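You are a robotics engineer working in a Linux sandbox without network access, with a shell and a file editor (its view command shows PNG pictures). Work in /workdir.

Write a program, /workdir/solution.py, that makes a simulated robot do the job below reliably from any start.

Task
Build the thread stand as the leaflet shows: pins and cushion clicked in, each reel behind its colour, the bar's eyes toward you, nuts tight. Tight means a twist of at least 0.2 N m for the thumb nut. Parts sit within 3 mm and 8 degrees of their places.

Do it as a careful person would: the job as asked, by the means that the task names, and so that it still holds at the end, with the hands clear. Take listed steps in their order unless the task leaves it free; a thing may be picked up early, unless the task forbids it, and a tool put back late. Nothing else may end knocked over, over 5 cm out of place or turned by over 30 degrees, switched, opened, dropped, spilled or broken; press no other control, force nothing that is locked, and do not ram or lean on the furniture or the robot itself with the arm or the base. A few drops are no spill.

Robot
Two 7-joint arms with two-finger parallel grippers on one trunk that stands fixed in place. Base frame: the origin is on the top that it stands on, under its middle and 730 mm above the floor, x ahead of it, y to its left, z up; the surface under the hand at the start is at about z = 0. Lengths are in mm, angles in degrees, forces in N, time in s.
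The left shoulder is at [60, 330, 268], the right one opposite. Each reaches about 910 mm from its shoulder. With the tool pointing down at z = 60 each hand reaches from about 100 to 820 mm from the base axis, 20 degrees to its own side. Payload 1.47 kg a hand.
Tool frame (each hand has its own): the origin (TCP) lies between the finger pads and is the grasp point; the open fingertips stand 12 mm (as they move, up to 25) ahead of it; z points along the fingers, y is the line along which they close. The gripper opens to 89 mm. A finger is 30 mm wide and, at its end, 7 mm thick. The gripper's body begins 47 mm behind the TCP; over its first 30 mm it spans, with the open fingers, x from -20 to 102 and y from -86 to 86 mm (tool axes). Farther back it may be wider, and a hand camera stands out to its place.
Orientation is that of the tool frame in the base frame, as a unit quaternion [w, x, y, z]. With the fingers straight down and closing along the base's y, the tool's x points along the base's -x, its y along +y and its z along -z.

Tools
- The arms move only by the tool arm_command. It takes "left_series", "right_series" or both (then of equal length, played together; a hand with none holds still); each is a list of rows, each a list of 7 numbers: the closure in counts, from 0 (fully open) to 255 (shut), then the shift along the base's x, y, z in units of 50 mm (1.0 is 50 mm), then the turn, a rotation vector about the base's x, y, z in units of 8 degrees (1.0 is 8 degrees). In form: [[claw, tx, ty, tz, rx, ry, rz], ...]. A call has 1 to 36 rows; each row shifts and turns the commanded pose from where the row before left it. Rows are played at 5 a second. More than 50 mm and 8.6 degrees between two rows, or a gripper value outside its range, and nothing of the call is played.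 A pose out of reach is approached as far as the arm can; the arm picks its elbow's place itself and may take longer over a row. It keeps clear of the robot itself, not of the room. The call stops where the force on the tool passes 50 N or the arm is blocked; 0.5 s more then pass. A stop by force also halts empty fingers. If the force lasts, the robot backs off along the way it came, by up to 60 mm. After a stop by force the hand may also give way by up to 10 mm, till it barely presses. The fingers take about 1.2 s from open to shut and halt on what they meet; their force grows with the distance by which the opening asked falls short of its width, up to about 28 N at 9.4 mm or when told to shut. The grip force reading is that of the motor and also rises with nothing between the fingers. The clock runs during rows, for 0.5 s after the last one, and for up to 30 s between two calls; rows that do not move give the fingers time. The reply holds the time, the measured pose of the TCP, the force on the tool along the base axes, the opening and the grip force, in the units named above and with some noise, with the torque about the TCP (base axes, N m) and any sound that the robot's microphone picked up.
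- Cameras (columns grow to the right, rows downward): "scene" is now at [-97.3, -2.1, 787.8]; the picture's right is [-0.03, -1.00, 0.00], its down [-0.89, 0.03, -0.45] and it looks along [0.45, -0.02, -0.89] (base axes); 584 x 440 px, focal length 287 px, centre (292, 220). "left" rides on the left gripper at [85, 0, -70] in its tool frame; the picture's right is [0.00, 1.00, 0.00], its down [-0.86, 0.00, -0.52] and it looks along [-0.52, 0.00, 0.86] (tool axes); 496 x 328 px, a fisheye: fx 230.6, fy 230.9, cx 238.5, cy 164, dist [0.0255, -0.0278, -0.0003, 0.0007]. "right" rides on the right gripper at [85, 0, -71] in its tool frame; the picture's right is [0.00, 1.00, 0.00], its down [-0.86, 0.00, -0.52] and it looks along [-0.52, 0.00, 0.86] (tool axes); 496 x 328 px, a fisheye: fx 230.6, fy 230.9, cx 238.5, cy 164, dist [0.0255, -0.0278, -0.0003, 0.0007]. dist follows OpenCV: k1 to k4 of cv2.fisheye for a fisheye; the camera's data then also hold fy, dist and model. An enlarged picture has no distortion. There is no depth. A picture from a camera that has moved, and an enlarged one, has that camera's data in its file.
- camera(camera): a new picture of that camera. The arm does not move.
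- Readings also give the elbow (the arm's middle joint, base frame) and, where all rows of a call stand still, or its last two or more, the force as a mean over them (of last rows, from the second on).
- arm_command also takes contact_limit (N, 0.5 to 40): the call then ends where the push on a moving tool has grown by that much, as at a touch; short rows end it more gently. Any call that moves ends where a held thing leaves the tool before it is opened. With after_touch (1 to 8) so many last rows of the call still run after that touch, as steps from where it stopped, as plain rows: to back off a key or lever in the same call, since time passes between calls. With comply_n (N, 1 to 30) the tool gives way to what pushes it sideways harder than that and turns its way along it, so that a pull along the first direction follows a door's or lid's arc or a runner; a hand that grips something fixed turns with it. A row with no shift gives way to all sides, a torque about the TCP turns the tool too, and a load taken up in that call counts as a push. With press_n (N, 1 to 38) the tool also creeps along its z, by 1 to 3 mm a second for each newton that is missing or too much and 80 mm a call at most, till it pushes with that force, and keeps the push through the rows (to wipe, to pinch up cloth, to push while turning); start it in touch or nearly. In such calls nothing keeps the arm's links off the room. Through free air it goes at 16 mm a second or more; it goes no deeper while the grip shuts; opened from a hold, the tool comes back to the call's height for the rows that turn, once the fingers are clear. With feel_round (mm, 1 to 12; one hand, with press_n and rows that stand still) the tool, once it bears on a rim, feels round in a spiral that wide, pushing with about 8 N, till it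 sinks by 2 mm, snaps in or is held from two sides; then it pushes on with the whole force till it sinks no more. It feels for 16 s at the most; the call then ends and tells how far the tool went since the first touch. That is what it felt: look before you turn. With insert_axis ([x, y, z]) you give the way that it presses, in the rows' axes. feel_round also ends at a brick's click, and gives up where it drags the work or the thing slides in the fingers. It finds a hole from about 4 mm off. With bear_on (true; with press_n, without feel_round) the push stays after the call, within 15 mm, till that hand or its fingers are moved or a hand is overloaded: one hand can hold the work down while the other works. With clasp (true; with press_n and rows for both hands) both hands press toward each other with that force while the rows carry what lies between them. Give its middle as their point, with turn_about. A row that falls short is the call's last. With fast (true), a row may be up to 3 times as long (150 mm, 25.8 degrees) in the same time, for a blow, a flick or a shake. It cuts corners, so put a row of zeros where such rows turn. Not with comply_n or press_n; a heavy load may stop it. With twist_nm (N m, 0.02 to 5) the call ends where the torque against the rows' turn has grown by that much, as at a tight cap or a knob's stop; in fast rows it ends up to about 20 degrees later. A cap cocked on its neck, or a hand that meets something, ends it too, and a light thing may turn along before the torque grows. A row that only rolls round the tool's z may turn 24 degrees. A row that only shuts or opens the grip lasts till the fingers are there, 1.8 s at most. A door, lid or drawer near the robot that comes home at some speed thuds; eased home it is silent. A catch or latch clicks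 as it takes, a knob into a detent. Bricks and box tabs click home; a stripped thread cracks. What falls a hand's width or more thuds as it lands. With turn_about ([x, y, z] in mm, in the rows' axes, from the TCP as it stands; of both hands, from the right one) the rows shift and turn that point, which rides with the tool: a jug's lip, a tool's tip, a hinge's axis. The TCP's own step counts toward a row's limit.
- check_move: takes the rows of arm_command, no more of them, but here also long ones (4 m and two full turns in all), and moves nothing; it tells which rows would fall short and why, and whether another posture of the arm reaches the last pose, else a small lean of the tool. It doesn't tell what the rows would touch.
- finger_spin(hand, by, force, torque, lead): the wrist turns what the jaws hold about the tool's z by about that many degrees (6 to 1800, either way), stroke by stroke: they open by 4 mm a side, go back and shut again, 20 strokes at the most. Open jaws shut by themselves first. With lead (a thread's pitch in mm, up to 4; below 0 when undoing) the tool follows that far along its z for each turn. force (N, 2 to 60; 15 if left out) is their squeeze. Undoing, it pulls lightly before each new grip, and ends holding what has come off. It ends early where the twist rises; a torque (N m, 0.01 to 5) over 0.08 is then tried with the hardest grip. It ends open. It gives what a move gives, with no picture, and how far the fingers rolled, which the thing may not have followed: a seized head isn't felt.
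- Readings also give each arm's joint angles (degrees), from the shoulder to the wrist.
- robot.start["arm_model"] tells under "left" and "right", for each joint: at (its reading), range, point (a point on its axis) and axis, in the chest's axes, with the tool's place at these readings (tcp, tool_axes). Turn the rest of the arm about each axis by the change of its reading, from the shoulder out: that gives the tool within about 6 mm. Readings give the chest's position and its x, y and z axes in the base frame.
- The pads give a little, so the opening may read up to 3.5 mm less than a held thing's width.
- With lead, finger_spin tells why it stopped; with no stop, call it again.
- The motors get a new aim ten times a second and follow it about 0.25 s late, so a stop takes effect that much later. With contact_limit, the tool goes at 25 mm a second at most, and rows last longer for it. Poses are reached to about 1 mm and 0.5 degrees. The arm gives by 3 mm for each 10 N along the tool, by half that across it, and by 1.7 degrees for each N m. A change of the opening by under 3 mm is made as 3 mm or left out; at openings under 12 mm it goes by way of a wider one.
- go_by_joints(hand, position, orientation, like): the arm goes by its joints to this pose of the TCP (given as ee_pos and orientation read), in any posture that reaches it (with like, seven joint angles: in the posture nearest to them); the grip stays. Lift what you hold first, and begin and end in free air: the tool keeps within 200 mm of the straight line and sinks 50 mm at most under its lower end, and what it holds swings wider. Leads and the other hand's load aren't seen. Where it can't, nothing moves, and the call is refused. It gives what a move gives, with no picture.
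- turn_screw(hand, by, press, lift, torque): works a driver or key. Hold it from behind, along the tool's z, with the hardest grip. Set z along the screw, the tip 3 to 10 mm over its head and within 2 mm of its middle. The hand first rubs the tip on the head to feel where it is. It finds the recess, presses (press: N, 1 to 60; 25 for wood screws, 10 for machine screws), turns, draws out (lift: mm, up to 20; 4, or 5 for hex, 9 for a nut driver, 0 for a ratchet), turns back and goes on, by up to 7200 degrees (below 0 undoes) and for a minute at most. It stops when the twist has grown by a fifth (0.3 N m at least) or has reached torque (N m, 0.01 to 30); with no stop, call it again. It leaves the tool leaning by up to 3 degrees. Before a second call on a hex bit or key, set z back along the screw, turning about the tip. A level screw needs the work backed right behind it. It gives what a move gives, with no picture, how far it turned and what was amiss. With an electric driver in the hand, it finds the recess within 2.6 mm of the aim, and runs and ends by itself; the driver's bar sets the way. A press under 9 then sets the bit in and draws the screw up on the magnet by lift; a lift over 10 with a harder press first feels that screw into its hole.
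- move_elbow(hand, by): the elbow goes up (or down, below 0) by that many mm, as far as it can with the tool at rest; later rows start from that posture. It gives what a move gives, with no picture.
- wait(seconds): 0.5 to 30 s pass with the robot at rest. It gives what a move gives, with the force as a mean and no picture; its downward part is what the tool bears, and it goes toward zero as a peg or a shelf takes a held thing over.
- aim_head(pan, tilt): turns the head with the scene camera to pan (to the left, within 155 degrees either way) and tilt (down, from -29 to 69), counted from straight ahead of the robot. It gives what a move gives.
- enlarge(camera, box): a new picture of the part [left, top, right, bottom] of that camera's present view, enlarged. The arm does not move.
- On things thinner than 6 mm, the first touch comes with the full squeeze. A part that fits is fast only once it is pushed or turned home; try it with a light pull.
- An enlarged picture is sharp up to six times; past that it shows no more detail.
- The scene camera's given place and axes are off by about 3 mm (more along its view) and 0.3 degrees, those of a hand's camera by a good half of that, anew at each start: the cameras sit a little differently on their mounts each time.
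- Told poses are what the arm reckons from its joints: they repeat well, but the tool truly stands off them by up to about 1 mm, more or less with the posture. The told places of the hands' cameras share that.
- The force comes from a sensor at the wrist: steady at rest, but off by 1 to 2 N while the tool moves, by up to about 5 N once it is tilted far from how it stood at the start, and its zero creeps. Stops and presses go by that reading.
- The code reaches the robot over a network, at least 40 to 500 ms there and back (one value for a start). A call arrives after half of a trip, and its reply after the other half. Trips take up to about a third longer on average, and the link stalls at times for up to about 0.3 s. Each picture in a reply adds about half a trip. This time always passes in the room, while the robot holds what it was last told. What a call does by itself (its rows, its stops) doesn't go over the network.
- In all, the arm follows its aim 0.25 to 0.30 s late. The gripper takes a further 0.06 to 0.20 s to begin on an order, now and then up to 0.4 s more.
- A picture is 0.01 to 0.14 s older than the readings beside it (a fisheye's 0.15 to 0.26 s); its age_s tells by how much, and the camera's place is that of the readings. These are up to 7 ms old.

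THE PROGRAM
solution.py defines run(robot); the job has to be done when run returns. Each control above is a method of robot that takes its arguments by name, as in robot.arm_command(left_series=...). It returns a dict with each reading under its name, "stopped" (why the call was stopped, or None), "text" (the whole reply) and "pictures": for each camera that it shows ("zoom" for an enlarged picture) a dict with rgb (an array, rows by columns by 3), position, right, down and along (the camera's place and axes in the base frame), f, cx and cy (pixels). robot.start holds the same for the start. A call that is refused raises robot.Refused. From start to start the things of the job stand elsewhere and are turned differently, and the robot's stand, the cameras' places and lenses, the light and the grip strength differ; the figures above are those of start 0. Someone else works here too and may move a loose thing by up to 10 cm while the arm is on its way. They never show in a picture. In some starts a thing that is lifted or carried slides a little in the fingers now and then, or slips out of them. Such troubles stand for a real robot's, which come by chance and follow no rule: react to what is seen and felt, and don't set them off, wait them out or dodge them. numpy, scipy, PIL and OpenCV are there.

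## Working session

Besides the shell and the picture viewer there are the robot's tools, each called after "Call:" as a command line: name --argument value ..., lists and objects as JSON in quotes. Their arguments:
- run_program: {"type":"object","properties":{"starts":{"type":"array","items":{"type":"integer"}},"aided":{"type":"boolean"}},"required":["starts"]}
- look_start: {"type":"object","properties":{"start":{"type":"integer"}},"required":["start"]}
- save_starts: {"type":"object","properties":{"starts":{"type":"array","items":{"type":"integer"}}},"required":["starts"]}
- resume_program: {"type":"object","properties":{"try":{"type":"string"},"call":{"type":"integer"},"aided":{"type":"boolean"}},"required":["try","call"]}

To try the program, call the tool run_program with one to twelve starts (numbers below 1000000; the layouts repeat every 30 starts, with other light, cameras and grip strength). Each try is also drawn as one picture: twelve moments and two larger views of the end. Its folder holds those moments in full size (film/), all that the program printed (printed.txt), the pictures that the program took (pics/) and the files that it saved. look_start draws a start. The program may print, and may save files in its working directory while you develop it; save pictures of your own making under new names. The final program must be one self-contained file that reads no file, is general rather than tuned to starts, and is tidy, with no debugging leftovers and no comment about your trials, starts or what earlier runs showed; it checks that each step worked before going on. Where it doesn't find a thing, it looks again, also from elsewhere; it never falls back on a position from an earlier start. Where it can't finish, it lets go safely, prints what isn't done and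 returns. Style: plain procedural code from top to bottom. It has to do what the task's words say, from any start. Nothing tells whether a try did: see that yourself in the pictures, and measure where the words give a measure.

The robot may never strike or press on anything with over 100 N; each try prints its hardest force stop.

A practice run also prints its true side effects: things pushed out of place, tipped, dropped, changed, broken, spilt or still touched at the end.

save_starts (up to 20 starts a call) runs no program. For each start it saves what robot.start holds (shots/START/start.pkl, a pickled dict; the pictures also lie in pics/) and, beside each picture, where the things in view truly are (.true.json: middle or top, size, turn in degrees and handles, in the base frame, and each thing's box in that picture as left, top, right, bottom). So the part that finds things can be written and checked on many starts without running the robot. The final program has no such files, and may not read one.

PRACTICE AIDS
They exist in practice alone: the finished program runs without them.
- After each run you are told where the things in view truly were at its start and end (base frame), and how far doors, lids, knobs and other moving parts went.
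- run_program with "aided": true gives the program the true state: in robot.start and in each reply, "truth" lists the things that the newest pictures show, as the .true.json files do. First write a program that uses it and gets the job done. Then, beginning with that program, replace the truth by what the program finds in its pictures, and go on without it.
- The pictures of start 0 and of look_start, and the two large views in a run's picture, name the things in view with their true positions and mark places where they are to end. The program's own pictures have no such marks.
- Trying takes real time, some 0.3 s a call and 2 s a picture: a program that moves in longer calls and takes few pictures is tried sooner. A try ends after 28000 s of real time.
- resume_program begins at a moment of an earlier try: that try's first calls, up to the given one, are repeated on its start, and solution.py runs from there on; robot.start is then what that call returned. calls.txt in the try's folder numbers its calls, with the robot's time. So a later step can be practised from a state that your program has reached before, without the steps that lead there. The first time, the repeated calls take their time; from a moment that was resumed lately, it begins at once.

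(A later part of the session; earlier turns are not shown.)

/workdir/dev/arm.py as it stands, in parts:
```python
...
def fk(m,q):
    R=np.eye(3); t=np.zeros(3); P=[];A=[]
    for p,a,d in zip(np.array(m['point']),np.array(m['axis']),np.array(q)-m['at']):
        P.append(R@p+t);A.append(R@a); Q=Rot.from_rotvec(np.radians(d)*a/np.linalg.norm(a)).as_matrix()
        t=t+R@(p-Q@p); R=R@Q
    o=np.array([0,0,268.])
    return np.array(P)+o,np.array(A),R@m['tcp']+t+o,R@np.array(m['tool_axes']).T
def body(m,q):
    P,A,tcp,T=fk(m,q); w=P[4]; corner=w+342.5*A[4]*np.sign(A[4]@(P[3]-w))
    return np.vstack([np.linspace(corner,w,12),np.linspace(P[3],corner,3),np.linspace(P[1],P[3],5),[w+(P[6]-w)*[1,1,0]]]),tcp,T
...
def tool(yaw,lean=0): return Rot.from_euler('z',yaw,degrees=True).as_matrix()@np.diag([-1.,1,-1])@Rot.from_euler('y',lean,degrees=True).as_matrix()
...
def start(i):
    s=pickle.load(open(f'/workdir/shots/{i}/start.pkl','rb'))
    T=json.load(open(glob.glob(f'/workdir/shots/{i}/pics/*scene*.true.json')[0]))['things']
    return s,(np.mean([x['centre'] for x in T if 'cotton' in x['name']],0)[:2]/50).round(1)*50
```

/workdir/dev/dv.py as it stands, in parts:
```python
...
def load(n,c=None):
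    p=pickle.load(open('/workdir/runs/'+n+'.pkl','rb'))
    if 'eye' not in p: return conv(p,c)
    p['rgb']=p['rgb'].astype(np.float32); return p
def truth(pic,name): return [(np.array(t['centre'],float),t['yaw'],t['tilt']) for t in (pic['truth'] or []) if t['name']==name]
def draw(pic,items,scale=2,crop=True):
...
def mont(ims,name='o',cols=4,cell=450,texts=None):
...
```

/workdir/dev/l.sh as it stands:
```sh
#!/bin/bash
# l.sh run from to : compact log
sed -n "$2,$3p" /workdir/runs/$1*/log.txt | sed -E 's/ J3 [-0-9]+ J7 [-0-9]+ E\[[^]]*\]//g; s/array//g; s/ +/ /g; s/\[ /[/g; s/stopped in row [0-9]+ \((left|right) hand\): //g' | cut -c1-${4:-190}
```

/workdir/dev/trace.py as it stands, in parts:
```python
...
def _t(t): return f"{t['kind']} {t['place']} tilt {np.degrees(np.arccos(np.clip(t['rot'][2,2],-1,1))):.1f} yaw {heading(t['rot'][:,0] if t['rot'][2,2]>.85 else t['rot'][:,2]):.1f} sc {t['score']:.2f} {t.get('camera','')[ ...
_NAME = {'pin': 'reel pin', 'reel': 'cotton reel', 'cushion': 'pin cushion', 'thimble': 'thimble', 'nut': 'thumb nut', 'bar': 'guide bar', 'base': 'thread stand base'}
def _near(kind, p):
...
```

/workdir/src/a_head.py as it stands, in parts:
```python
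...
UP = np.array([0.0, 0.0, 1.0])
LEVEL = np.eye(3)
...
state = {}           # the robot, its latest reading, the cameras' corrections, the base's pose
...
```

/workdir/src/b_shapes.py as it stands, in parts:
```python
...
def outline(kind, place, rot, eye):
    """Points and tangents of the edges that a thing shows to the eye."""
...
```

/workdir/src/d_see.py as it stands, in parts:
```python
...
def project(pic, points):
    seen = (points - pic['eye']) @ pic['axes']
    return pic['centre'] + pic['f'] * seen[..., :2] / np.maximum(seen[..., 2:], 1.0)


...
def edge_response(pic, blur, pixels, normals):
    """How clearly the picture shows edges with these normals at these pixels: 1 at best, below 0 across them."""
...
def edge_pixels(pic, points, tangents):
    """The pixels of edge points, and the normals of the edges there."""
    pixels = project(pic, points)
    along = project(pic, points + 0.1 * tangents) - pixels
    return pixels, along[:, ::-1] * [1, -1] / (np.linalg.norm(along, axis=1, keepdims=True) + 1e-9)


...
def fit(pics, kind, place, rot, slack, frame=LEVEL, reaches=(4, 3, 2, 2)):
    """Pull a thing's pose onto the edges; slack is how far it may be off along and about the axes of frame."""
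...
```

```bash
cd /workdir && dev/l.sh 017 124 137 260; echo; grep -n "pick<\|insert\|held\|bring\|50 N\|pick \|thud" runs/017_start0/log.txt | sed -E 's/ J3 [-0-9]+ J7 [-0-9]+ E\[[^]]*\]//g; s/array//g; s/ +/ /g' | cut -c1-220 | sed -n 1,5p; grep -n "stopped\|50 N\|force" runs/017_start0/log.txt | cut -c1-300 | head
```

```text
 84 182.4 arm set_gap<pick | r [330.3 -364.8 230.2] d[0.1 0.1 0.2] y-90 g17.7 F[0.1 -0.5 0.1] 
 85 185.8 go_ travel<look_closely<pick | r [203. -265.4 205.4] d[-127.2 99.5 -24.6] y-180 g17.7 F[-0.4 0. 0.2] 
 86 187.7 arm travel<look_closely | r [201.6 -265.4 125.5] d[-0.8 0.1 -0.1] y180 g17.7 F[0.1 -0.4 0.4] 
 87 187.7 enl look_closely<pick right p031 
 near pin [199.8 -266.1 44.6] tilt 0.0 yaw 0.0 sc 0.71 r [0.05000000074505806, 0.09000000357627869] was [202.4 -265.5 43.9] 0.76 T (([200., -265., 45.]), 0.0, 0)
 88 189.6 arm pick | r [201.3 -265.6 122.1] d[1.5 0.5 9.8] y180 g17.7 F[-0.2 -0.5 0.3] ["right hand out of reach, approached as far as the arm can: row 1 (row 1: the arm would meet the robot's body; short by 10.0 mm and 0.0 degrees)"]
 89 190.8 arm settle<pick | r [201.3 -265.5 122.1] d[1.5 0.6 9.8] y180 g17.7 F[-0.2 -0.4 0.3] ["right hand out of reach, approached as far as the arm can: row 1 (row 1: the arm would meet the robot's body; short by 10.0 mm and 1.0 degrees)"]
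 90 191.9 arm settle<pick | r [201.3 -265.5 122.1] d[1.5 0.6 9.8] y180 g17.7 F[-0.1 -0.3 0.3] ["right hand out of reach, approached as far as the arm can: row 1 (row 1: the arm would meet the robot's body; short by 10.0 mm and 0.0 degrees)"]
 91 193.1 arm settle<pick | r [201.3 -265.5 122.1] d[1.5 0.6 9.8] y180 g17.7 F[-0.3 -0.4 0.3] ["right hand out of reach, approached as far as the arm can: row 1 (row 1: the arm would meet the robot's body; short by 10.0 mm and 0.0 degrees)"]
 92 194.3 arm pick | r [201.3 -265.5 122.1] d[1.5 0.6 75. ] y180 g17.7 F[-0.2 -0.4 0.3] ["right hand out of reach, approached as far as the arm can: row 1 (row 1: the arm would meet the robot's body; short by 33.0 mm and 0.0 degrees)"]
 pick False pin
 93 196.3 arm rise<travel | r [201.2 -265.6 205. ] d[-0.1 -0.1 0. ] y180 g17.7 F[0. -0.2 0.1] 
 94 199.3 go_ travel<park<table_pictures | r [330.7 -365.3 229.9] d[129.4 -99.8 24.9] y-90 g17.7 F[-0.4 -0.4 0.3] 
 95 199.3 enl table_pictures<survey scene p032 

124: 84 182.4 arm set_gap<pick | r [ 330.3 -364.8 230.2] d[0.1 0.1 0.2] y-90 g17.7 F[ 0.1 -0.5 0.1] 
125: 85 185.8 go_ travel<look_closely<pick | r [ 203. -265.4 205.4] d[-127.2 99.5 -24.6] y-180 g17.7 F[-0.4 0. 0.2] 
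127: 87 187.7 enl look_closely<pick right p031 
129: 88 189.6 arm pick | r [ 201.3 -265.6 122.1] d[1.5 0.5 9.8] y180 g17.7 F[-0.2 -0.5 0.3] ["right hand out of reach, approached as far as the arm can: row 1 (row 1: the arm would meet the robot's body; short by 10.0 mm
130: 89 190.8 arm settle<pick | r [ 201.3 -265.5 122.1] d[1.5 0.6 9.8] y180 g17.7 F[-0.2 -0.4 0.3] ["right hand out of reach, approached as far as the arm can: row 1 (row 1: the arm would meet the robot's body; short by 
281:163  323.4 arm insert | r [223.1 109.9  83.5] d[-0.   0.9 10.1] y-114 g6.0 F[ 0.2 -0.4 -0.2] J3 1 J7 3 E[ 120 -176  516] stopped in row 1 (right hand): touch 
295:174  357.9 arm insert | r [223.1 109.   79.2] d[0.1 0.7 9. ] y-114 g5.6 F[ 0.3 -0.8  0. ] J3 2 J7 3 E[ 115 -190  525] stopped in row 1 (right hand): touch 
296:175  367.4 arm feel_in<insert<place_part | r [224.6 118.2  43.8] d[  1.5   9.2 -35.4] y-112 g5.6 F[ 0.  -1.1  2.3] J3 2 J7 5 E[ 127 -155  499] stopped in row 3 (right hand): it sank and bears again, or is held from two sides ['the right tool went since the first touch: [1.2, 8.3, -34.2]']
443:261  593.1 arm pick | r [ 235.4 -267.    52.8] d[0.4 0.2 6.7] y-84 g16.8 F[ 0.  -0.5  1.7] J3 -69 J7 -34 E[ -21 -597  372] stopped in row 3 (right hand): touch 
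487:296  702.9 arm feel_in<insert<place_part | r [216.   89.5  52.8] d[-2.8 -5.4 -7.2] y-115 g5.6 F[-0.4  0.   1.7] J3 2 J7 7 E[  96 -239  549] stopped in row 3 (right hand): it sank and bears again, or is held from two sides ['the right tool went since the first touch: [-3.2, -5.1, -4.6]']
501:307  724.5 arm feel_in<insert<place_part | r [216.4  93.7  56.4] d[-0.5  2.2 -6.4] y-114 g5.6 F[ 0.6 -0.4  0.9] J3 2 J7 13 E[  97 -243  550] stopped in row 3 (right hand): the force on the tool passed its limit at 50 N (the readings are from after the stop) ['the right tool went since the first 
503:308  726.8 arm rise<travel | r [217.1  93.7 204.8] d[ 0.7  0.  -0.2] y-114 g5.6 F[ 0.2 -0.5 -0.3] J3 7 J7 4 E[  47 -343  565]  ['stops so far: 1, the hardest at 50 N']
504:309  729.4 go_ travel<put_back<place_part | r [ 235.2 -266.9  205. ] d[  18.8 -360.6    0. ] y-84 g5.6 F[ 0.2 -0.3 -0.2] J3 -8 J7 -68 E[-146 -459  440]  ['stops so far: 1, the hardest at 50 N']
505:310  731.7 arm travel<put_back | r [ 236.1 -266.2   83. ] d[0.7 0.8 0.2] y-84 g5.6 F[ 0.3 -0.6  0.1] J3 -33 J7 -54 E[ -92 -499  460]  ['stops so far: 1, the hardest at 50 N']
506:311  734.0 arm put_back<place_part | r [ 236.4 -266.7   59. ] d[1.  0.3 6.2] y-84 g5.6 F[-0.2 -0.8  1.8] J3 -52 J7 -44 E[ -53 -534  453] stopped in row 2 (right hand): touch ['stops so far: 1, the hardest at 50 N']
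```

View /workdir/runs/017_start0/film.png

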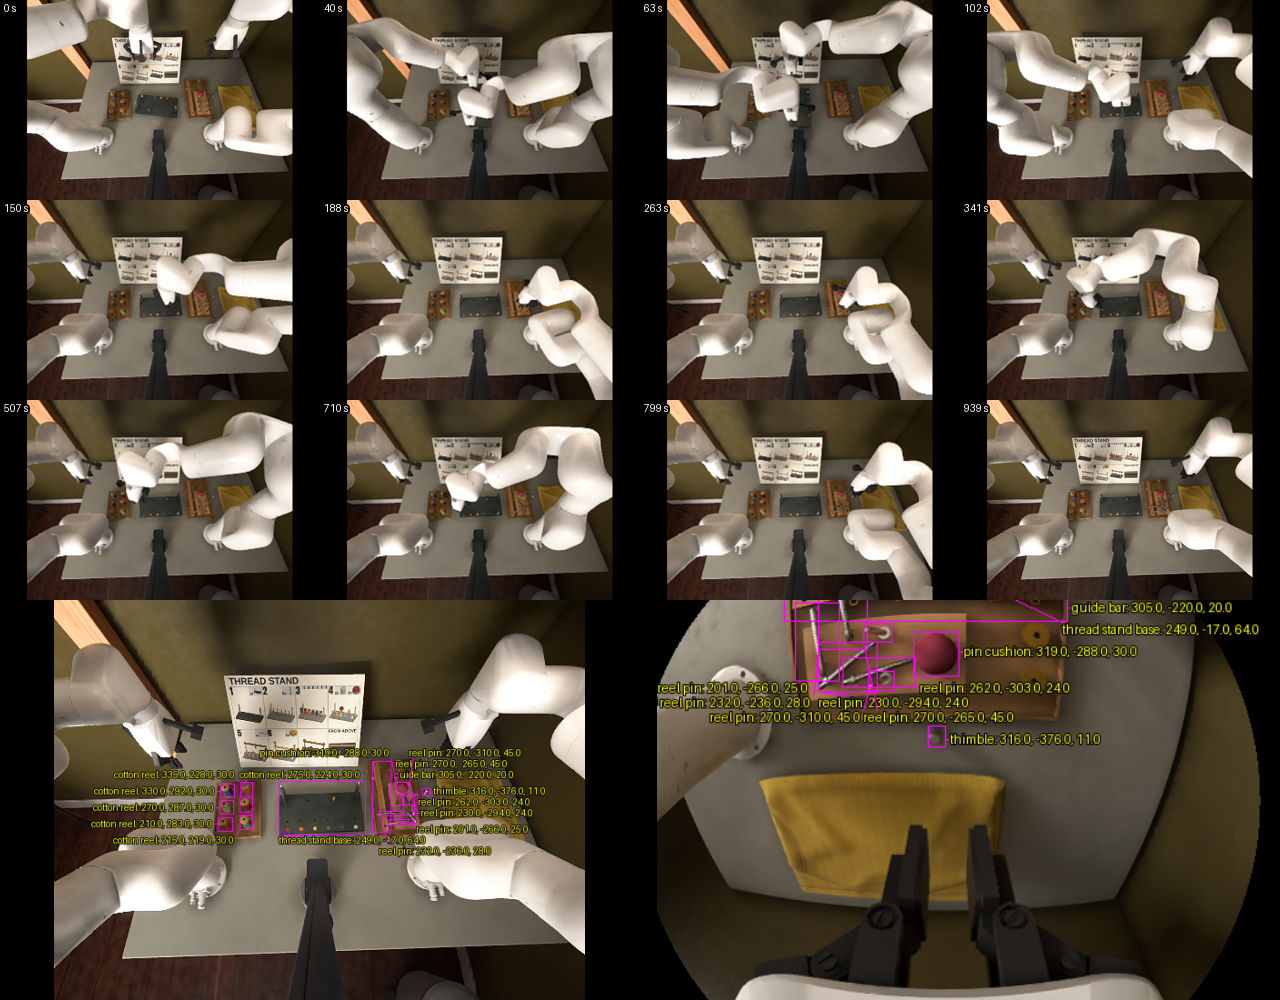

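```bash
cd /workdir && sed -i 's/np.round(t\[.tint.\],2).tolist()/np.round(t["tint"].astype(float),2).tolist()/' dev/trace.py; dev/l.sh 017 258 300 230 | grep -v " S \|enl "; python - <<'E'
exec(open('/workdir/dev/arm.py').read())
print([(i,*start(i)[1].astype(int).tolist()) for i in range(30)])
E
```

```text
144 289.7 go_ travel<look_closely<pick | r [202.8 -265.7 205.3] d[-126.8 99.4 -24.5] y-84 g17.7 F[0.4 -0.3 0.2] 
145 291.6 arm travel<look_closely | r [202.3 -265.2 125.2] d[-0.1 0.3 -0.4] y-84 g17.7 F[0.2 -0.2 0. ] 
 near pin [200.4 -267.7 42.9] tilt 0.0 yaw 0.0 sc 0.70 r [0.07000000029802322, 0.12999999523162842] was [202.4 -265.5 43.9] 0.76 T (([200., -265., 45.]), 0.0, 0)
147 294.0 arm pick | r [200.2 -267.3 110.9] d[-0.2 0.4 0.3] y-84 g17.7 F[0.1 -0.5 0.1] 
148 295.6 arm settle<pick | r [199.9 -267.7 110. ] d[-0.5 -0. -0.6] y-84 g17.7 F[0.1 -0.3 0.2] 
149 297.3 arm settle<pick | r [200.8 -267.6 111.1] d[0.4 0.1 0.5] y-84 g17.7 F[0.3 0. 0.1] 
150 298.9 arm settle<pick | r [201.1 -267.7 109.9] d[0.7 -0. -0.7] y-84 g17.7 F[0. -0.3 0.2] 
151 301.4 arm pick | r [201.8 -266.8 78.3] d[1.4 0.9 32.9] y-84 g17.7 F[-0.1 -0.2 0.3] ['right hand out of reach, approached as far as the arm can: row 2 (row 2: joint 2, 4 at its end (1 is at the shoulder); short by 33.0 mm and 0
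152 303.6 arm set_gap<pick | r [201.8 -266.9 78.3] d[0. -0.1 0. ] y-84 g6.0 F[0. -0.3 0.2] 
153 305.6 arm pick | r [202.1 -267.6 92.5] d[0.3 -0.8 0.2] y-84 g6.0 F[0.4 -0.2 0. ] 
 pick True pin
154 307.6 arm rise<travel | r [201.7 -267.5 205.7] d[-0.1 -0.7 0.7] y-84 g6.0 F[0.2 -0.3 0.1] 
155 310.8 go_ travel<bring<place_part | r [215.1 90.8 205.2] d[13.3 357.6 0.2] y-114 g6.0 F[0.3 -0.3 0. ] 
156 313.1 arm travel<bring | r [214.3 89.4 84.2] d[-0.3 -1. 0.7] y-114 g6.0 F[-0.4 -1. 2.1] 
 base_in base [247.5 -16.6 0.3] tilt 0.0 yaw -88.1 sc 0.37 T [(([248., -16., 64.]), -89.0, 0)]
 held True pin off [-10.2 -0.5 38.9] tilt -17.2 at [209.5 80.4 45.3] sc 0.56 T (([216., 91., 51.]), -32.0, 1)
159 317.1 arm bring<place_part | r [222.2 108.5 91.3] d[-0.9 -0.5 -0.1] y-114 g6.0 F[0.3 -0.4 -0.3] 
160 318.6 arm settle<bring<place_part | r [223.4 109.5 91.4] d[0.3 0.5 0. ] y-114 g6.0 F[-0.1 -0.2 -0.2] 
161 320.3 arm settle<bring<place_part | r [223.5 108.5 91.4] d[0.4 -0.5 0. ] y-114 g6.0 F[0. -0.2 0. ] 
162 321.9 arm settle<bring<place_part | r [223.5 109.2 91.3] d[0.4 0.2 -0.1] y-114 g6.0 F[0.1 -0.3 -0.2] 
163 323.4 arm insert | r [223.1 109.9 83.5] d[-0. 0.9 10.1] y-114 g6.0 F[0.2 -0.4 -0.2] touch 
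164 341.2 arm feel_in<insert<place_part | r [229.6 116.5 75.9] d[6.5 6.6 -7.6] y-118 g6.0 F[0.4 0.7 8.4] ['the right tool went since the first touch: [5.8, 6.0, -5.9]']
 insert False pin short -0.5
165 343.4 arm rise<travel | r [228.6 114.2 200.2] d[-1. -2.3 -4.8] y-118 g6.0 F[0.7 -0.4 -0.1] 
166 345.2 go_ travel<bring<place_part | r [213.8 89.8 205.2] d[-15.8 -26.7 0.2] y-114 g6.0 F[0.1 -0.5 -0.1] 
167 347.3 arm travel<bring | r [213.7 89.5 83.7] d[-0.2 -0.4 -0.1] y-114 g6.0 F[0. -0.2 0. ] 
 base_in base [247.6 -16.4 0.6] tilt 0.0 yaw -88.1 sc 0.41 T [(([248., -16., 64.]), -89.0, 0)]
 held True pin off [-13.5 -0.5 34.1] tilt -12.0 at [207.9 77.3 49.6] sc 0.58 T (([214., 89., 52.]), -40.0, 18)
170 351.5 arm bring<place_part | r [223.3 108. 87.9] d[0.3 -0.3 -0.3] y-114 g6.0 F[0.3 -0.5 -0.1] 
171 353.0 arm settle<bring<place_part | r [223.4 108.8 87.7] d[0.4 0.5 -0.5] y-114 g6.0 F[0.2 -0.4 -0.1] 
172 354.6 arm settle<bring<place_part | r [222.6 107.8 88.9] d[-0.4 -0.5 0.7] y-114 g6.0 F[0.5 -0.5 0. ] 
173 356.2 arm settle<bring<place_part | r [222.4 109.1 87.8] d[-0.6 0.8 -0.4] y-114 g6.0 F[0.3 -0.5 0.1] 
174 357.9 arm insert | r [223.1 109. 79.2] d[0.1 0.7 9. ] y-114 g5.6 F[0.3 -0.8 0. ] touch 
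175 367.4 arm feel_in<insert<place_part | r [224.6 118.2 43.8] d[1.5 9.2 -35.4] y-112 g5.6 F[0. -1.1 2.3] it sank and bears again, or is held from two sides ['the right tool went since the first touch: [1.2, 8.3, -34.2]']
 insert False pin short -29.4
176 369.9 arm rise<travel | r [225. 118.2 204.9] d[0.4 0. -0.1] y-112 g5.6 F[0.2 -0.9 0.1] 
177 371.6 go_ travel<bring<place_part | r [213.9 90.2 205.2] d[-10.7 -28. 0.2] y-114 g5.6 F[-0.1 -0.5 -0.1] 
178 373.8 arm travel<bring | r [213.9 89.8 83.7] d[-0.2 -0.3 -0.4] y-114 g5.6 F[0.3 -0.4 0.4] 
[(0, 270, 254), (1, 325, 204), (2, 375, 204), (3, 365, 310), (4, 325, 204), (5, 375, 254), (6, 375, 254), (7, 275, 254), (8, 375, 204), (9, 375, 355), (10, 375, 254), (11, 325, 204), (12, 375, 355), (13, 325, 254), (14, 275, 254), (15, 275, 254), (16, 375, 254), (17, 375, 350), (18, 375, 254), (19, 325, 204), (20, 275, 254), (21, 375, 204), (22, 375, 254), (23, 325, 210), (24, 325, 204), (25, 375, 254), (26, 375, 254), (27, 325, 200), (28, 375, 355), (29, 375, 204)]
```

```bash
cd /workdir && cat > /tmp/b.py <<'E'
exec(open('/workdir/dev/arm.py').read())
s,reels=start(0); m=s['arm_model']['right']
P,A,tcp,T=fk(m,[0,-45,0,145,0,75,0]); print(P,tcp)
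def solve(p,R,j3,like):
    def f(q):
        _,_,tcp,T=fk(m,q); return np.r_[tcp-p,Rot.from_matrix(T@R.T).as_rotvec()*200,(q[2]-j3)]
    return least_squares(f,np.array(like,float)).x
for p in [(200,-265,47),(200,-310,47),(250,-315,47),(235,-265,47),(270,-310,47)]:
    p=np.array(p,float); w=p[:2]-[60,-330]; h=np.degrees(np.arctan2(w[1],w[0])); r=np.hypot(*w)
    print(p,round(r))
    for lean in (0,10,15,20):
        # camera away from shoulder, wrist moved outward => camera down (lean<0); camera toward the shoulder => lean>0
        q=solve(p,tool(h+180,-lean),0,[h,-50,0,160,0,70,0]); B,_,_=body(m,q); print('  lean',lean,q,'E',fk(m,q)[0][3],'ymin',B[:,1].min().round())
    for sg in (-1,1):
        q=np.array([h,-70,0,170,0,80,0.])
        for j3 in range(10,91,10):
            q=solve(p,tool(h+180),sg*j3,q)
            if j3 in(40,70): B,_,_=body(m,q); print('  j3',q,'E',fk(m,q)[0][3],'ymin',B[:,1].min().round(),'xmin',B[:,0].min().round())
E
python /tmp/b.py; grep -n "^26[0-2]\|^25[5-9]" runs/017_start0/log.txt | cut -c1-200
```

```text
[[  60. -330.  268.]
 [  60. -330.  268.]
 [-147. -330.  475.]
 [-110. -330.  512.]
 [ 241. -330.  529.]
 [ 241. -330.  529.]
 [ 325. -330.  439.]] [ 338. -330.  290.]
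[ 200. -265.   47.] 154
  lean 0 [ 25. -63.   0. 192.  -0.  51.   0.] E [-155. -430.  448.] ymin -430.0
  lean 10 [ 25. -40.  -0. 182.  -0.  48.   0.] E [ -76. -393.  525.] ymin -393.0
  lean 15 [ 25. -32.  -0. 178.  -0.  50.   0.] E [ -43. -378.  543.] ymin -378.0
  lean 20 [ 25. -26.  -0. 174.  -0.  52.   0.] E [ -12. -363.  555.] ymin -363.0
  j3 [ 38. -66. -40. 190. -43.  59.  21.] E [-116. -512.  425.] ymin -528.0 xmin -116.0
  j3 [ 55. -85. -70. 187. -71.  83.  36.] E [ -68. -595.  311.] ymin -628.0 xmin -68.0
  j3 [ 12. -66.  40. 190.  43.  59. -21.] E [-193. -347.  425.] ymin -347.0 xmin -193.0
  j3 [ -5. -85.  70. 187.  71.  83. -36.] E [-225. -257.  311.] ymin -330.0 xmin -225.0
[ 200. -310.   47.] 141
  lean 0 [  8. -77.  -0. 195.  -0.  62.   0.] E [-211. -369.  385.] ymin -369.0
  lean 10 [  8. -46.  -0. 185.  -0.  52.   0.] E [-114. -355.  508.] ymin -355.0
  lean 15 [  8. -37.   0. 180.  -0.  52.   0.] E [ -74. -349.  533.] ymin -349.0
  lean 20 [  8. -29.   0. 176.  -0.  53.   0.] E [ -37. -344.  549.] ymin -344.0
  j3 [ 16. -78. -40. 193. -43.  68.  17.] E [-197. -441.  368.] ymin -480.0 xmin -197.0
  j3 [ 30. -92. -70. 190. -70.  89.  31.] E [-171. -518.  274.] ymin -574.0 xmin -171.0
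  j3 [ -0. -78.  40. 193.  43.  68. -17.] E [-218. -295.  368.] ymin -330.0 xmin -218.0
  j3 [-13. -92.  70. 190.  70.  89. -31.] E [-214. -215.  273.] ymin -330.0 xmin -214.0
[ 250. -315.   47.] 191
  lean 0 [  5. -40.  -0. 184.  -0.  36.   0.] E [ -89. -342.  526.] ymin -342.0
  lean 10 [  5. -28.  -0. 175.  -0.  42.   0.] E [ -29. -337.  552.] ymin -337.0
  lean 15 [  5. -22.  -0. 171.  -0.  46.   0.] E [  -1. -335.  559.] ymin -335.0
  lean 20 [  5. -17.   0. 167.  -0.  50.   0.] E [  26. -333.  564.] ymin -333.0
  j3 [ 27. -45. -40. 182. -41.  43.  24.] E [ -83. -440.  505.] ymin -465.0 xmin -83.0
  j3 [ 48. -68. -70. 179. -69.  68.  42.] E [ -80. -560.  395.] ymin -602.0 xmin -80.0
  j3 [-18. -45.  40. 182.  41.  43. -24.] E [ -99. -244.  505.] ymin -330.0 xmin -99.0
  j3 [-39. -68.  70. 179.  69.  68. -42.] E [-114. -125.  395.] ymin -330.0 xmin -114.0
[ 235. -265.   47.] 187
  lean 0 [ 20. -42.   0. 185.  -0.  37.   0.] E [ -87. -385.  521.] ymin -385.0
  lean 10 [ 20. -29.  -0. 176.  -0.  43.   0.] E [ -29. -363.  550.] ymin -363.0
  lean 15 [ 20. -23.   0. 172.  -0.  46.   0.] E [  -2. -353.  558.] ymin -353.0
  lean 20 [ 20. -18.  -0. 168.  -0.  50.   0.] E [  24. -343.  563.] ymin -343.0
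  j3 [ 42. -46. -40. 183. -42.  44.  24.] E [ -55. -479.  499.] ymin -486.0 xmin -55.0
  j3 [ 63. -70. -70. 179. -70.  70.  42.] E [ -18. -591.  387.] ymin -617.0 xmin -18.0
  j3 [ -1. -46.  40. 183.  42.  44. -24.] E [-124. -292.  499.] ymin -330.0 xmin -124.0
  j3 [-22. -70.  70. 179.  70.  70. -42.] E [-170. -183.  387.] ymin -330.0 xmin -170.0
[ 270. -310.   47.] 211
  lean 0 [  5. -32.  -0. 180.  -0.  32.   0.] E [ -51. -341.  544.] ymin -341.0
  lean 10 [  5. -22.   0. 172.  -0.  40.   0.] E [  -1. -336.  559.] ymin -336.0
  lean 15 [  5. -17.  -0. 167.  -0.  45.   0.] E [  24. -333.  564.] ymin -333.0
  lean 20 [  5. -12.  -0. 163.  -0.  49.   0.] E [  49. -331.  566.] ymin -331.0
  j3 [ 31. -37. -40. 178. -39.  38.  24.] E [ -44. -433.  527.] ymin -451.0 xmin -44.0
  j3 [ 54. -59. -70. 175. -67.  61.  43.] E [ -41. -555.  435.] ymin -591.0 xmin -41.0
  j3 [-20. -37.  40. 178.  39.  38. -24.] E [ -62. -249.  527.] ymin -330.0 xmin -62.0
  j3 [-43. -59.  70. 175.  67.  61. -43.] E [ -82. -129.  435.] ymin -330.0 xmin -82.0
436:255  581.4 arm travel<look_closely | r [ 233.7 -266.4  125.3] d[0.5 0.3 0. ] y-84 g16.8 F[ 0.3 -0.2  0.1] J3 -11 J7 -68 E[-141 -450  452]  
437:256  581.4 enl look_closely<pick right p098  
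439:257  583.8 arm pick | r [ 235.7 -267.1  111.2] d[ 0.7  0.1 -0.1] y-84 g16.8 F[ 0.4  0.  -0.3] J3 -12 J7 -68 E[-134 -445  462]  
440:258  585.4 arm settle<pick | r [ 234.6 -267.1  111.3] d[-0.4  0.1  0. ] y-84 g16.8 F[ 0.6 -0.2 -0.2] J3 -11 J7 -68 E[-138 -447  457]  
441:259  587.0 arm settle<pick | r [ 235.6 -267.2  111.3] d[ 0.6 -0.   0. ] y-84 g16.8 F[ 0.4 -0.3 -0.1] J3 -12 J7 -68 E[-134 -445  462]  
442:260  588.6 arm settle<pick | r [ 234.9 -267.   111.3] d[-0.1  0.2  0. ] y-84 g16.8 F[ 0.5 -0.2 -0.2] J3 -11 J7 -68 E[-134 -445  462]  
443:261  593.1 arm pick | r [ 235.4 -267.    52.8] d[0.4 0.2 6.7] y-84 g16.8 F[ 0.  -0.5  1.7] J3 -69 J7 -34 E[ -21 -597  372] stopped in row 3 (right hand): touch 
444:262  595.0 arm set_gap<pick | r [ 235.5 -267.1   52.8] d[ 0.1 -0.1  0. ] y-84 g6.0 F[ 0.9 -0.4 -0.3] J3 -69 J7 -33 E[ -20 -597  372]  
```

```bash
cd /workdir && dev/l.sh 017 444 502 210 | grep -v " S \|settle\|rise<\|go_ " | head -40; cat > /tmp/a.py <<'E'
exec(open('/workdir/dev/dv.py').read())
ims=[]
for i in (99,100,101,102):
    p=load(f'017_start0/p{i:03d}'); state['base']=p['base']
    ims.append(draw(p,[dict(kind='base',place=p['base'][0],rot=p['base'][1])] if i%2 else [],2,crop=False))
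mont(ims,cols=4,cell=480)
E
python /tmp/a.py
```

```text
262 595.0 arm set_gap<pick | r [235.5 -267.1 52.8] d[0.1 -0.1 0. ] y-84 g6.0 F[0.9 -0.4 -0.3] 
263 597.0 arm pick | r [235.2 -267.2 66.6] d[-0.2 -0.2 -0.2] y-84 g6.0 F[-0.2 -0.2 -0.6] 
 pick True pin
266 604.1 arm travel<bring | r [215.3 89.8 83.7] d[0.3 -0.5 0.2] y-114 g6.0 F[0.2 -0.5 -0.3] 
267 604.1 enl measure_base<bring right p099 
 base_in base [247.6 -16.6 0.7] tilt 0.0 yaw -88.2 sc 0.40 T [(([248., -16., 64.]), -89.0, 0)]
268 604.1 enl measure_held right p100 
 held True pin off [-15.7 -0.4 35.2] tilt 2.6 at [208.5 75.7 48.5] sc 0.56 T (([217., 92., 76.]), -36.0, 0)
269 607.9 arm bring<place_part | r [220.5 102.6 94.5] d[0.5 -0.2 0.9] y-114 g6.0 F[0.3 -0.2 -0.1] 
273 614.8 arm insert | r [219.4 103.1 75.4] d[-0.6 0.3 -0.2] y-114 g6.0 F[0.1 -0.3 -0.3] 
274 633.2 arm feel_in<insert<place_part | r [219.9 103.1 60. ] d[-0.1 0.3 -15.6] y-114 g6.0 F[2.3 -2.2 8.8] ['the right tool went since the first touch: [0.1, -0.2, -1.2]']
 insert False pin short -18.6
277 638.9 arm travel<bring | r [213.6 89.4 83.2] d[-0.6 -0.5 -1. ] y-114 g6.0 F[-0.1 -0.2 -0.3] 
278 638.9 enl measure_base<bring right p101 
 base_in base [247.9 -16.7 0.6] tilt 0.0 yaw -88.2 sc 0.41 T [(([248., -16., 64.]), -89.0, 0)]
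279 638.9 enl measure_held right p102 
 held True pin off [-18.4 -0.3 23.9] tilt -10.1 at [205.9 72.5 59.4] sc 0.63 T (([215., 92., 77.]), -37.0, 4)
280 643.2 arm bring<place_part | r [223.5 110. 77.5] d[-0.5 -0.1 -0.4] y-114 g6.0 F[0.3 -0.7 -0.7] 
284 650.4 arm insert | r [224.3 110.1 59.9] d[0.3 0. -0. ] y-114 g6.0 F[0.4 -0.4 -0.2] 
285 668.0 arm feel_in<insert<place_part | r [226.8 110.3 55.7] d[2.8 0.2 -4.2] y-111 g5.6 F[-0.3 0.3 9.8] ['the right tool went since the first touch: [2.3, -0.3, -4.0]']
 insert False pin short -7.2
288 673.8 arm travel<bring | r [214.7 89.4 84.4] d[0.1 -0.4 0.3] y-114 g5.6 F[0.2 -0.3 0.1] 
289 673.8 enl measure_base<bring right p103 
 base_in base [248.3 -16.5 0.5] tilt 0.0 yaw -88.4 sc 0.42 T [(([248., -16., 64.]), -89.0, 0)]
290 673.8 enl measure_held right p104 
 held True pin off [-9.6 -0.4 18.9] tilt 11.4 at [210.3 80.8 65.5] sc 0.50 T (([218., 96., 78.]), -38.0, 22)
291 677.6 arm bring<place_part | r [218.4 95. 78.5] d[-0.4 0.1 0.5] y-114 g5.6 F[0.2 -0.4 -0.3] 
295 684.5 arm insert | r [218.9 94.3 60.1] d[0.1 -0.6 0.1] y-114 g5.6 F[0.4 -0.5 -0.2] 
296 702.9 arm feel_in<insert<place_part | r [216. 89.5 52.8] d[-2.8 -5.4 -7.2] y-115 g5.6 F[-0.4 0. 1.7] it sank and bears again, or is held from two sides ['the right tool went since the first touch: [-3.2, -5
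 insert False pin short -10.2
299 708.9 arm travel<bring | r [214.7 90. 84.1] d[-0.7 -0.2 0.1] y-114 g5.6 F[0. -0.7 -0.4] 
300 708.9 enl measure_base<bring right p105 
 base_in base [248.3 -16.7 0.5] tilt 0.0 yaw -88.4 sc 0.41 T [(([248., -16., 64.]), -89.0, 0)]
301 708.9 enl measure_held right p106 
 held True pin off [-9.4 -0.4 21.4] tilt 18.7 at [210.5 81.6 62.7] sc 0.52 T (([218., 96., 79.]), -38.0, 24)
302 712.6 arm bring<place_part | r [216.7 91. 80.9] d[-0.2 -0.5 0.1] y-114 g5.6 F[0.4 -0.3 0. ] 
306 719.5 arm insert | r [216.5 91.5 62.7] d[-0.4 0. -0.1] y-114 g5.6 F[0.4 -0.4 0. ] 
307 724.5 arm feel_in<insert<place_part | r [216.4 93.7 56.4] d[-0.5 2.2 -6.4] y-114 g5.6 F[0.6 -0.4 0.9] the force on the tool passed its limit at 50 N (the readings are from after the stop) ['the right tool w
 insert False pin short -9.4
```

View /workdir/pics/o.png

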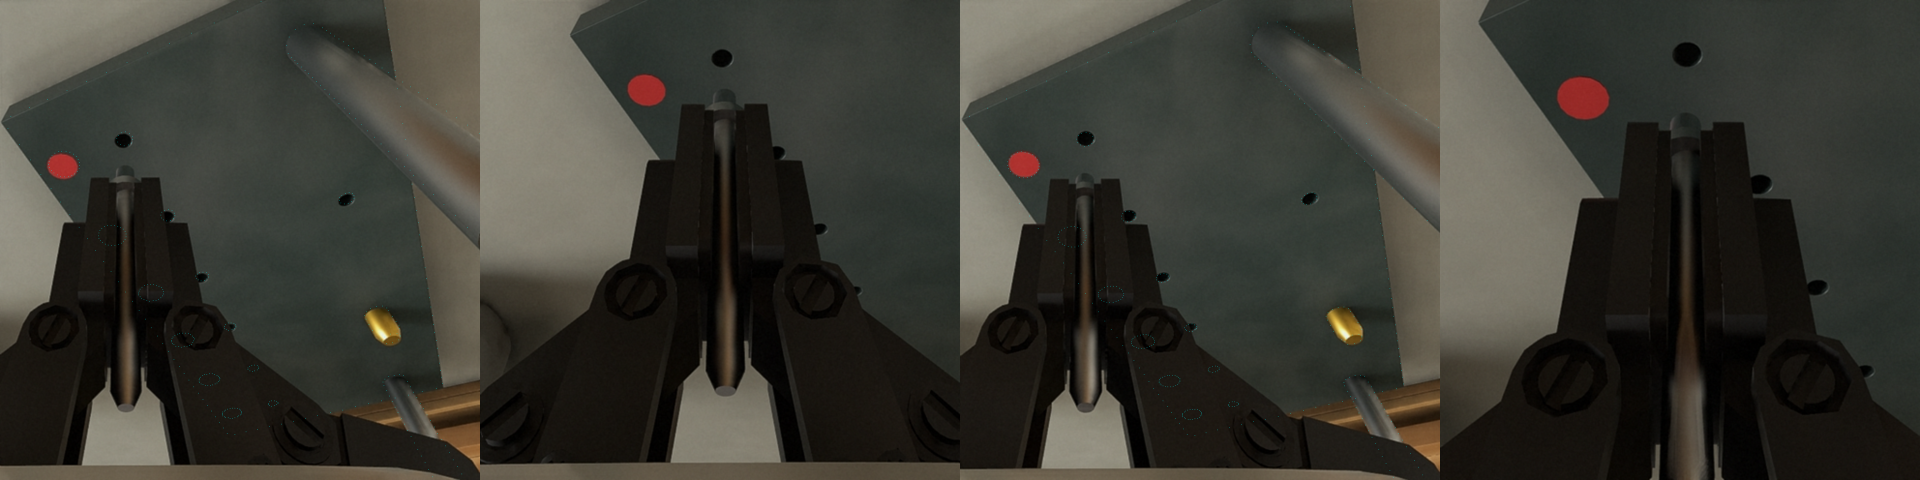

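```bash
cd /workdir && cat > /tmp/a.py <<'E'
exec(open('/workdir/dev/dv.py').read())
ims=[];tx=[]
for i in (100,102,104):
    p=load(f'017_start0/p{i:03d}'); place,rot=p['tcp']['right']
    T=min(truth(p,'reel pin'),key=lambda t:np.linalg.norm(t[0]-place)); off=(T[0]-place)@rot; print('true off',off,T)
    for z in (7.8,):
        t=fit([p],'pin',place+rot@[0,0,z],LEVEL,[3,.5,3,.5,3,0],rot,(8,5,3,2)); print('  ',(t['place']-place)@rot,np.degrees(np.arcsin((rot.T@t['rot'])[0,2])),t['score'])
    if i<104:
        q=dict(p,rgb=255*(p['rgb']/255)**0.55)
        im=draw(q,[t],3,crop=False); u=project(p,np.array([t['place']-30*UP,t['place']+33*UP]))*3
        for c in u: ims.append(cv2.getRectSubPix(im,(300,300),tuple(c.tolist())))
        pts,tan=outline('pin',t['place'],t['rot'],p['eye']); px,n=edge_pixels(p,pts,tan); r=edge_response(p,1.0,px,n); z=(pts-t['place'])[:,2]
        print([ (a,round(float(r[(z>=a)&(z<b)].mean()),2),int(((z>=a)&(z<b)).sum())) for a,b in ((-38,-27),(-27,-23),(-23,0),(0,15),(15,33),(33,38))], p['f'])
mont(ims,cols=4,cell=450)
E
python /tmp/a.py
```

```text
true off [2.68 0.65 7.71] (array([217.,  92.,  76.]), -36.0, 0)
   [-12.58  -0.59  16.71] -14.665150669653064 0.5072884443816025
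[(-38, 0.44, 15), (-27, 0.15, 19), (-23, 0.51, 47), (0, 0.7, 22), (15, 0.26, 24), (33, 0.33, 14)] 530.9
true off [2.97 0.18 6.19] (array([215.,  92.,  77.]), -37.0, 4)
   [-16.06  -0.36  25.55] -6.360272288613521 0.5540953313950049
[(-38, 0.1, 14), (-27, 0.2, 25), (-23, 0.67, 42), (0, 0.95, 22), (15, 0.58, 24), (33, -0.02, 15)] 721.7
true off [7.38 0.35 6.39] (array([218.,  96.,  78.]), -38.0, 22)
   [-3.17 -0.39 10.39] -1.7349592204175384 0.26251898544153673
```

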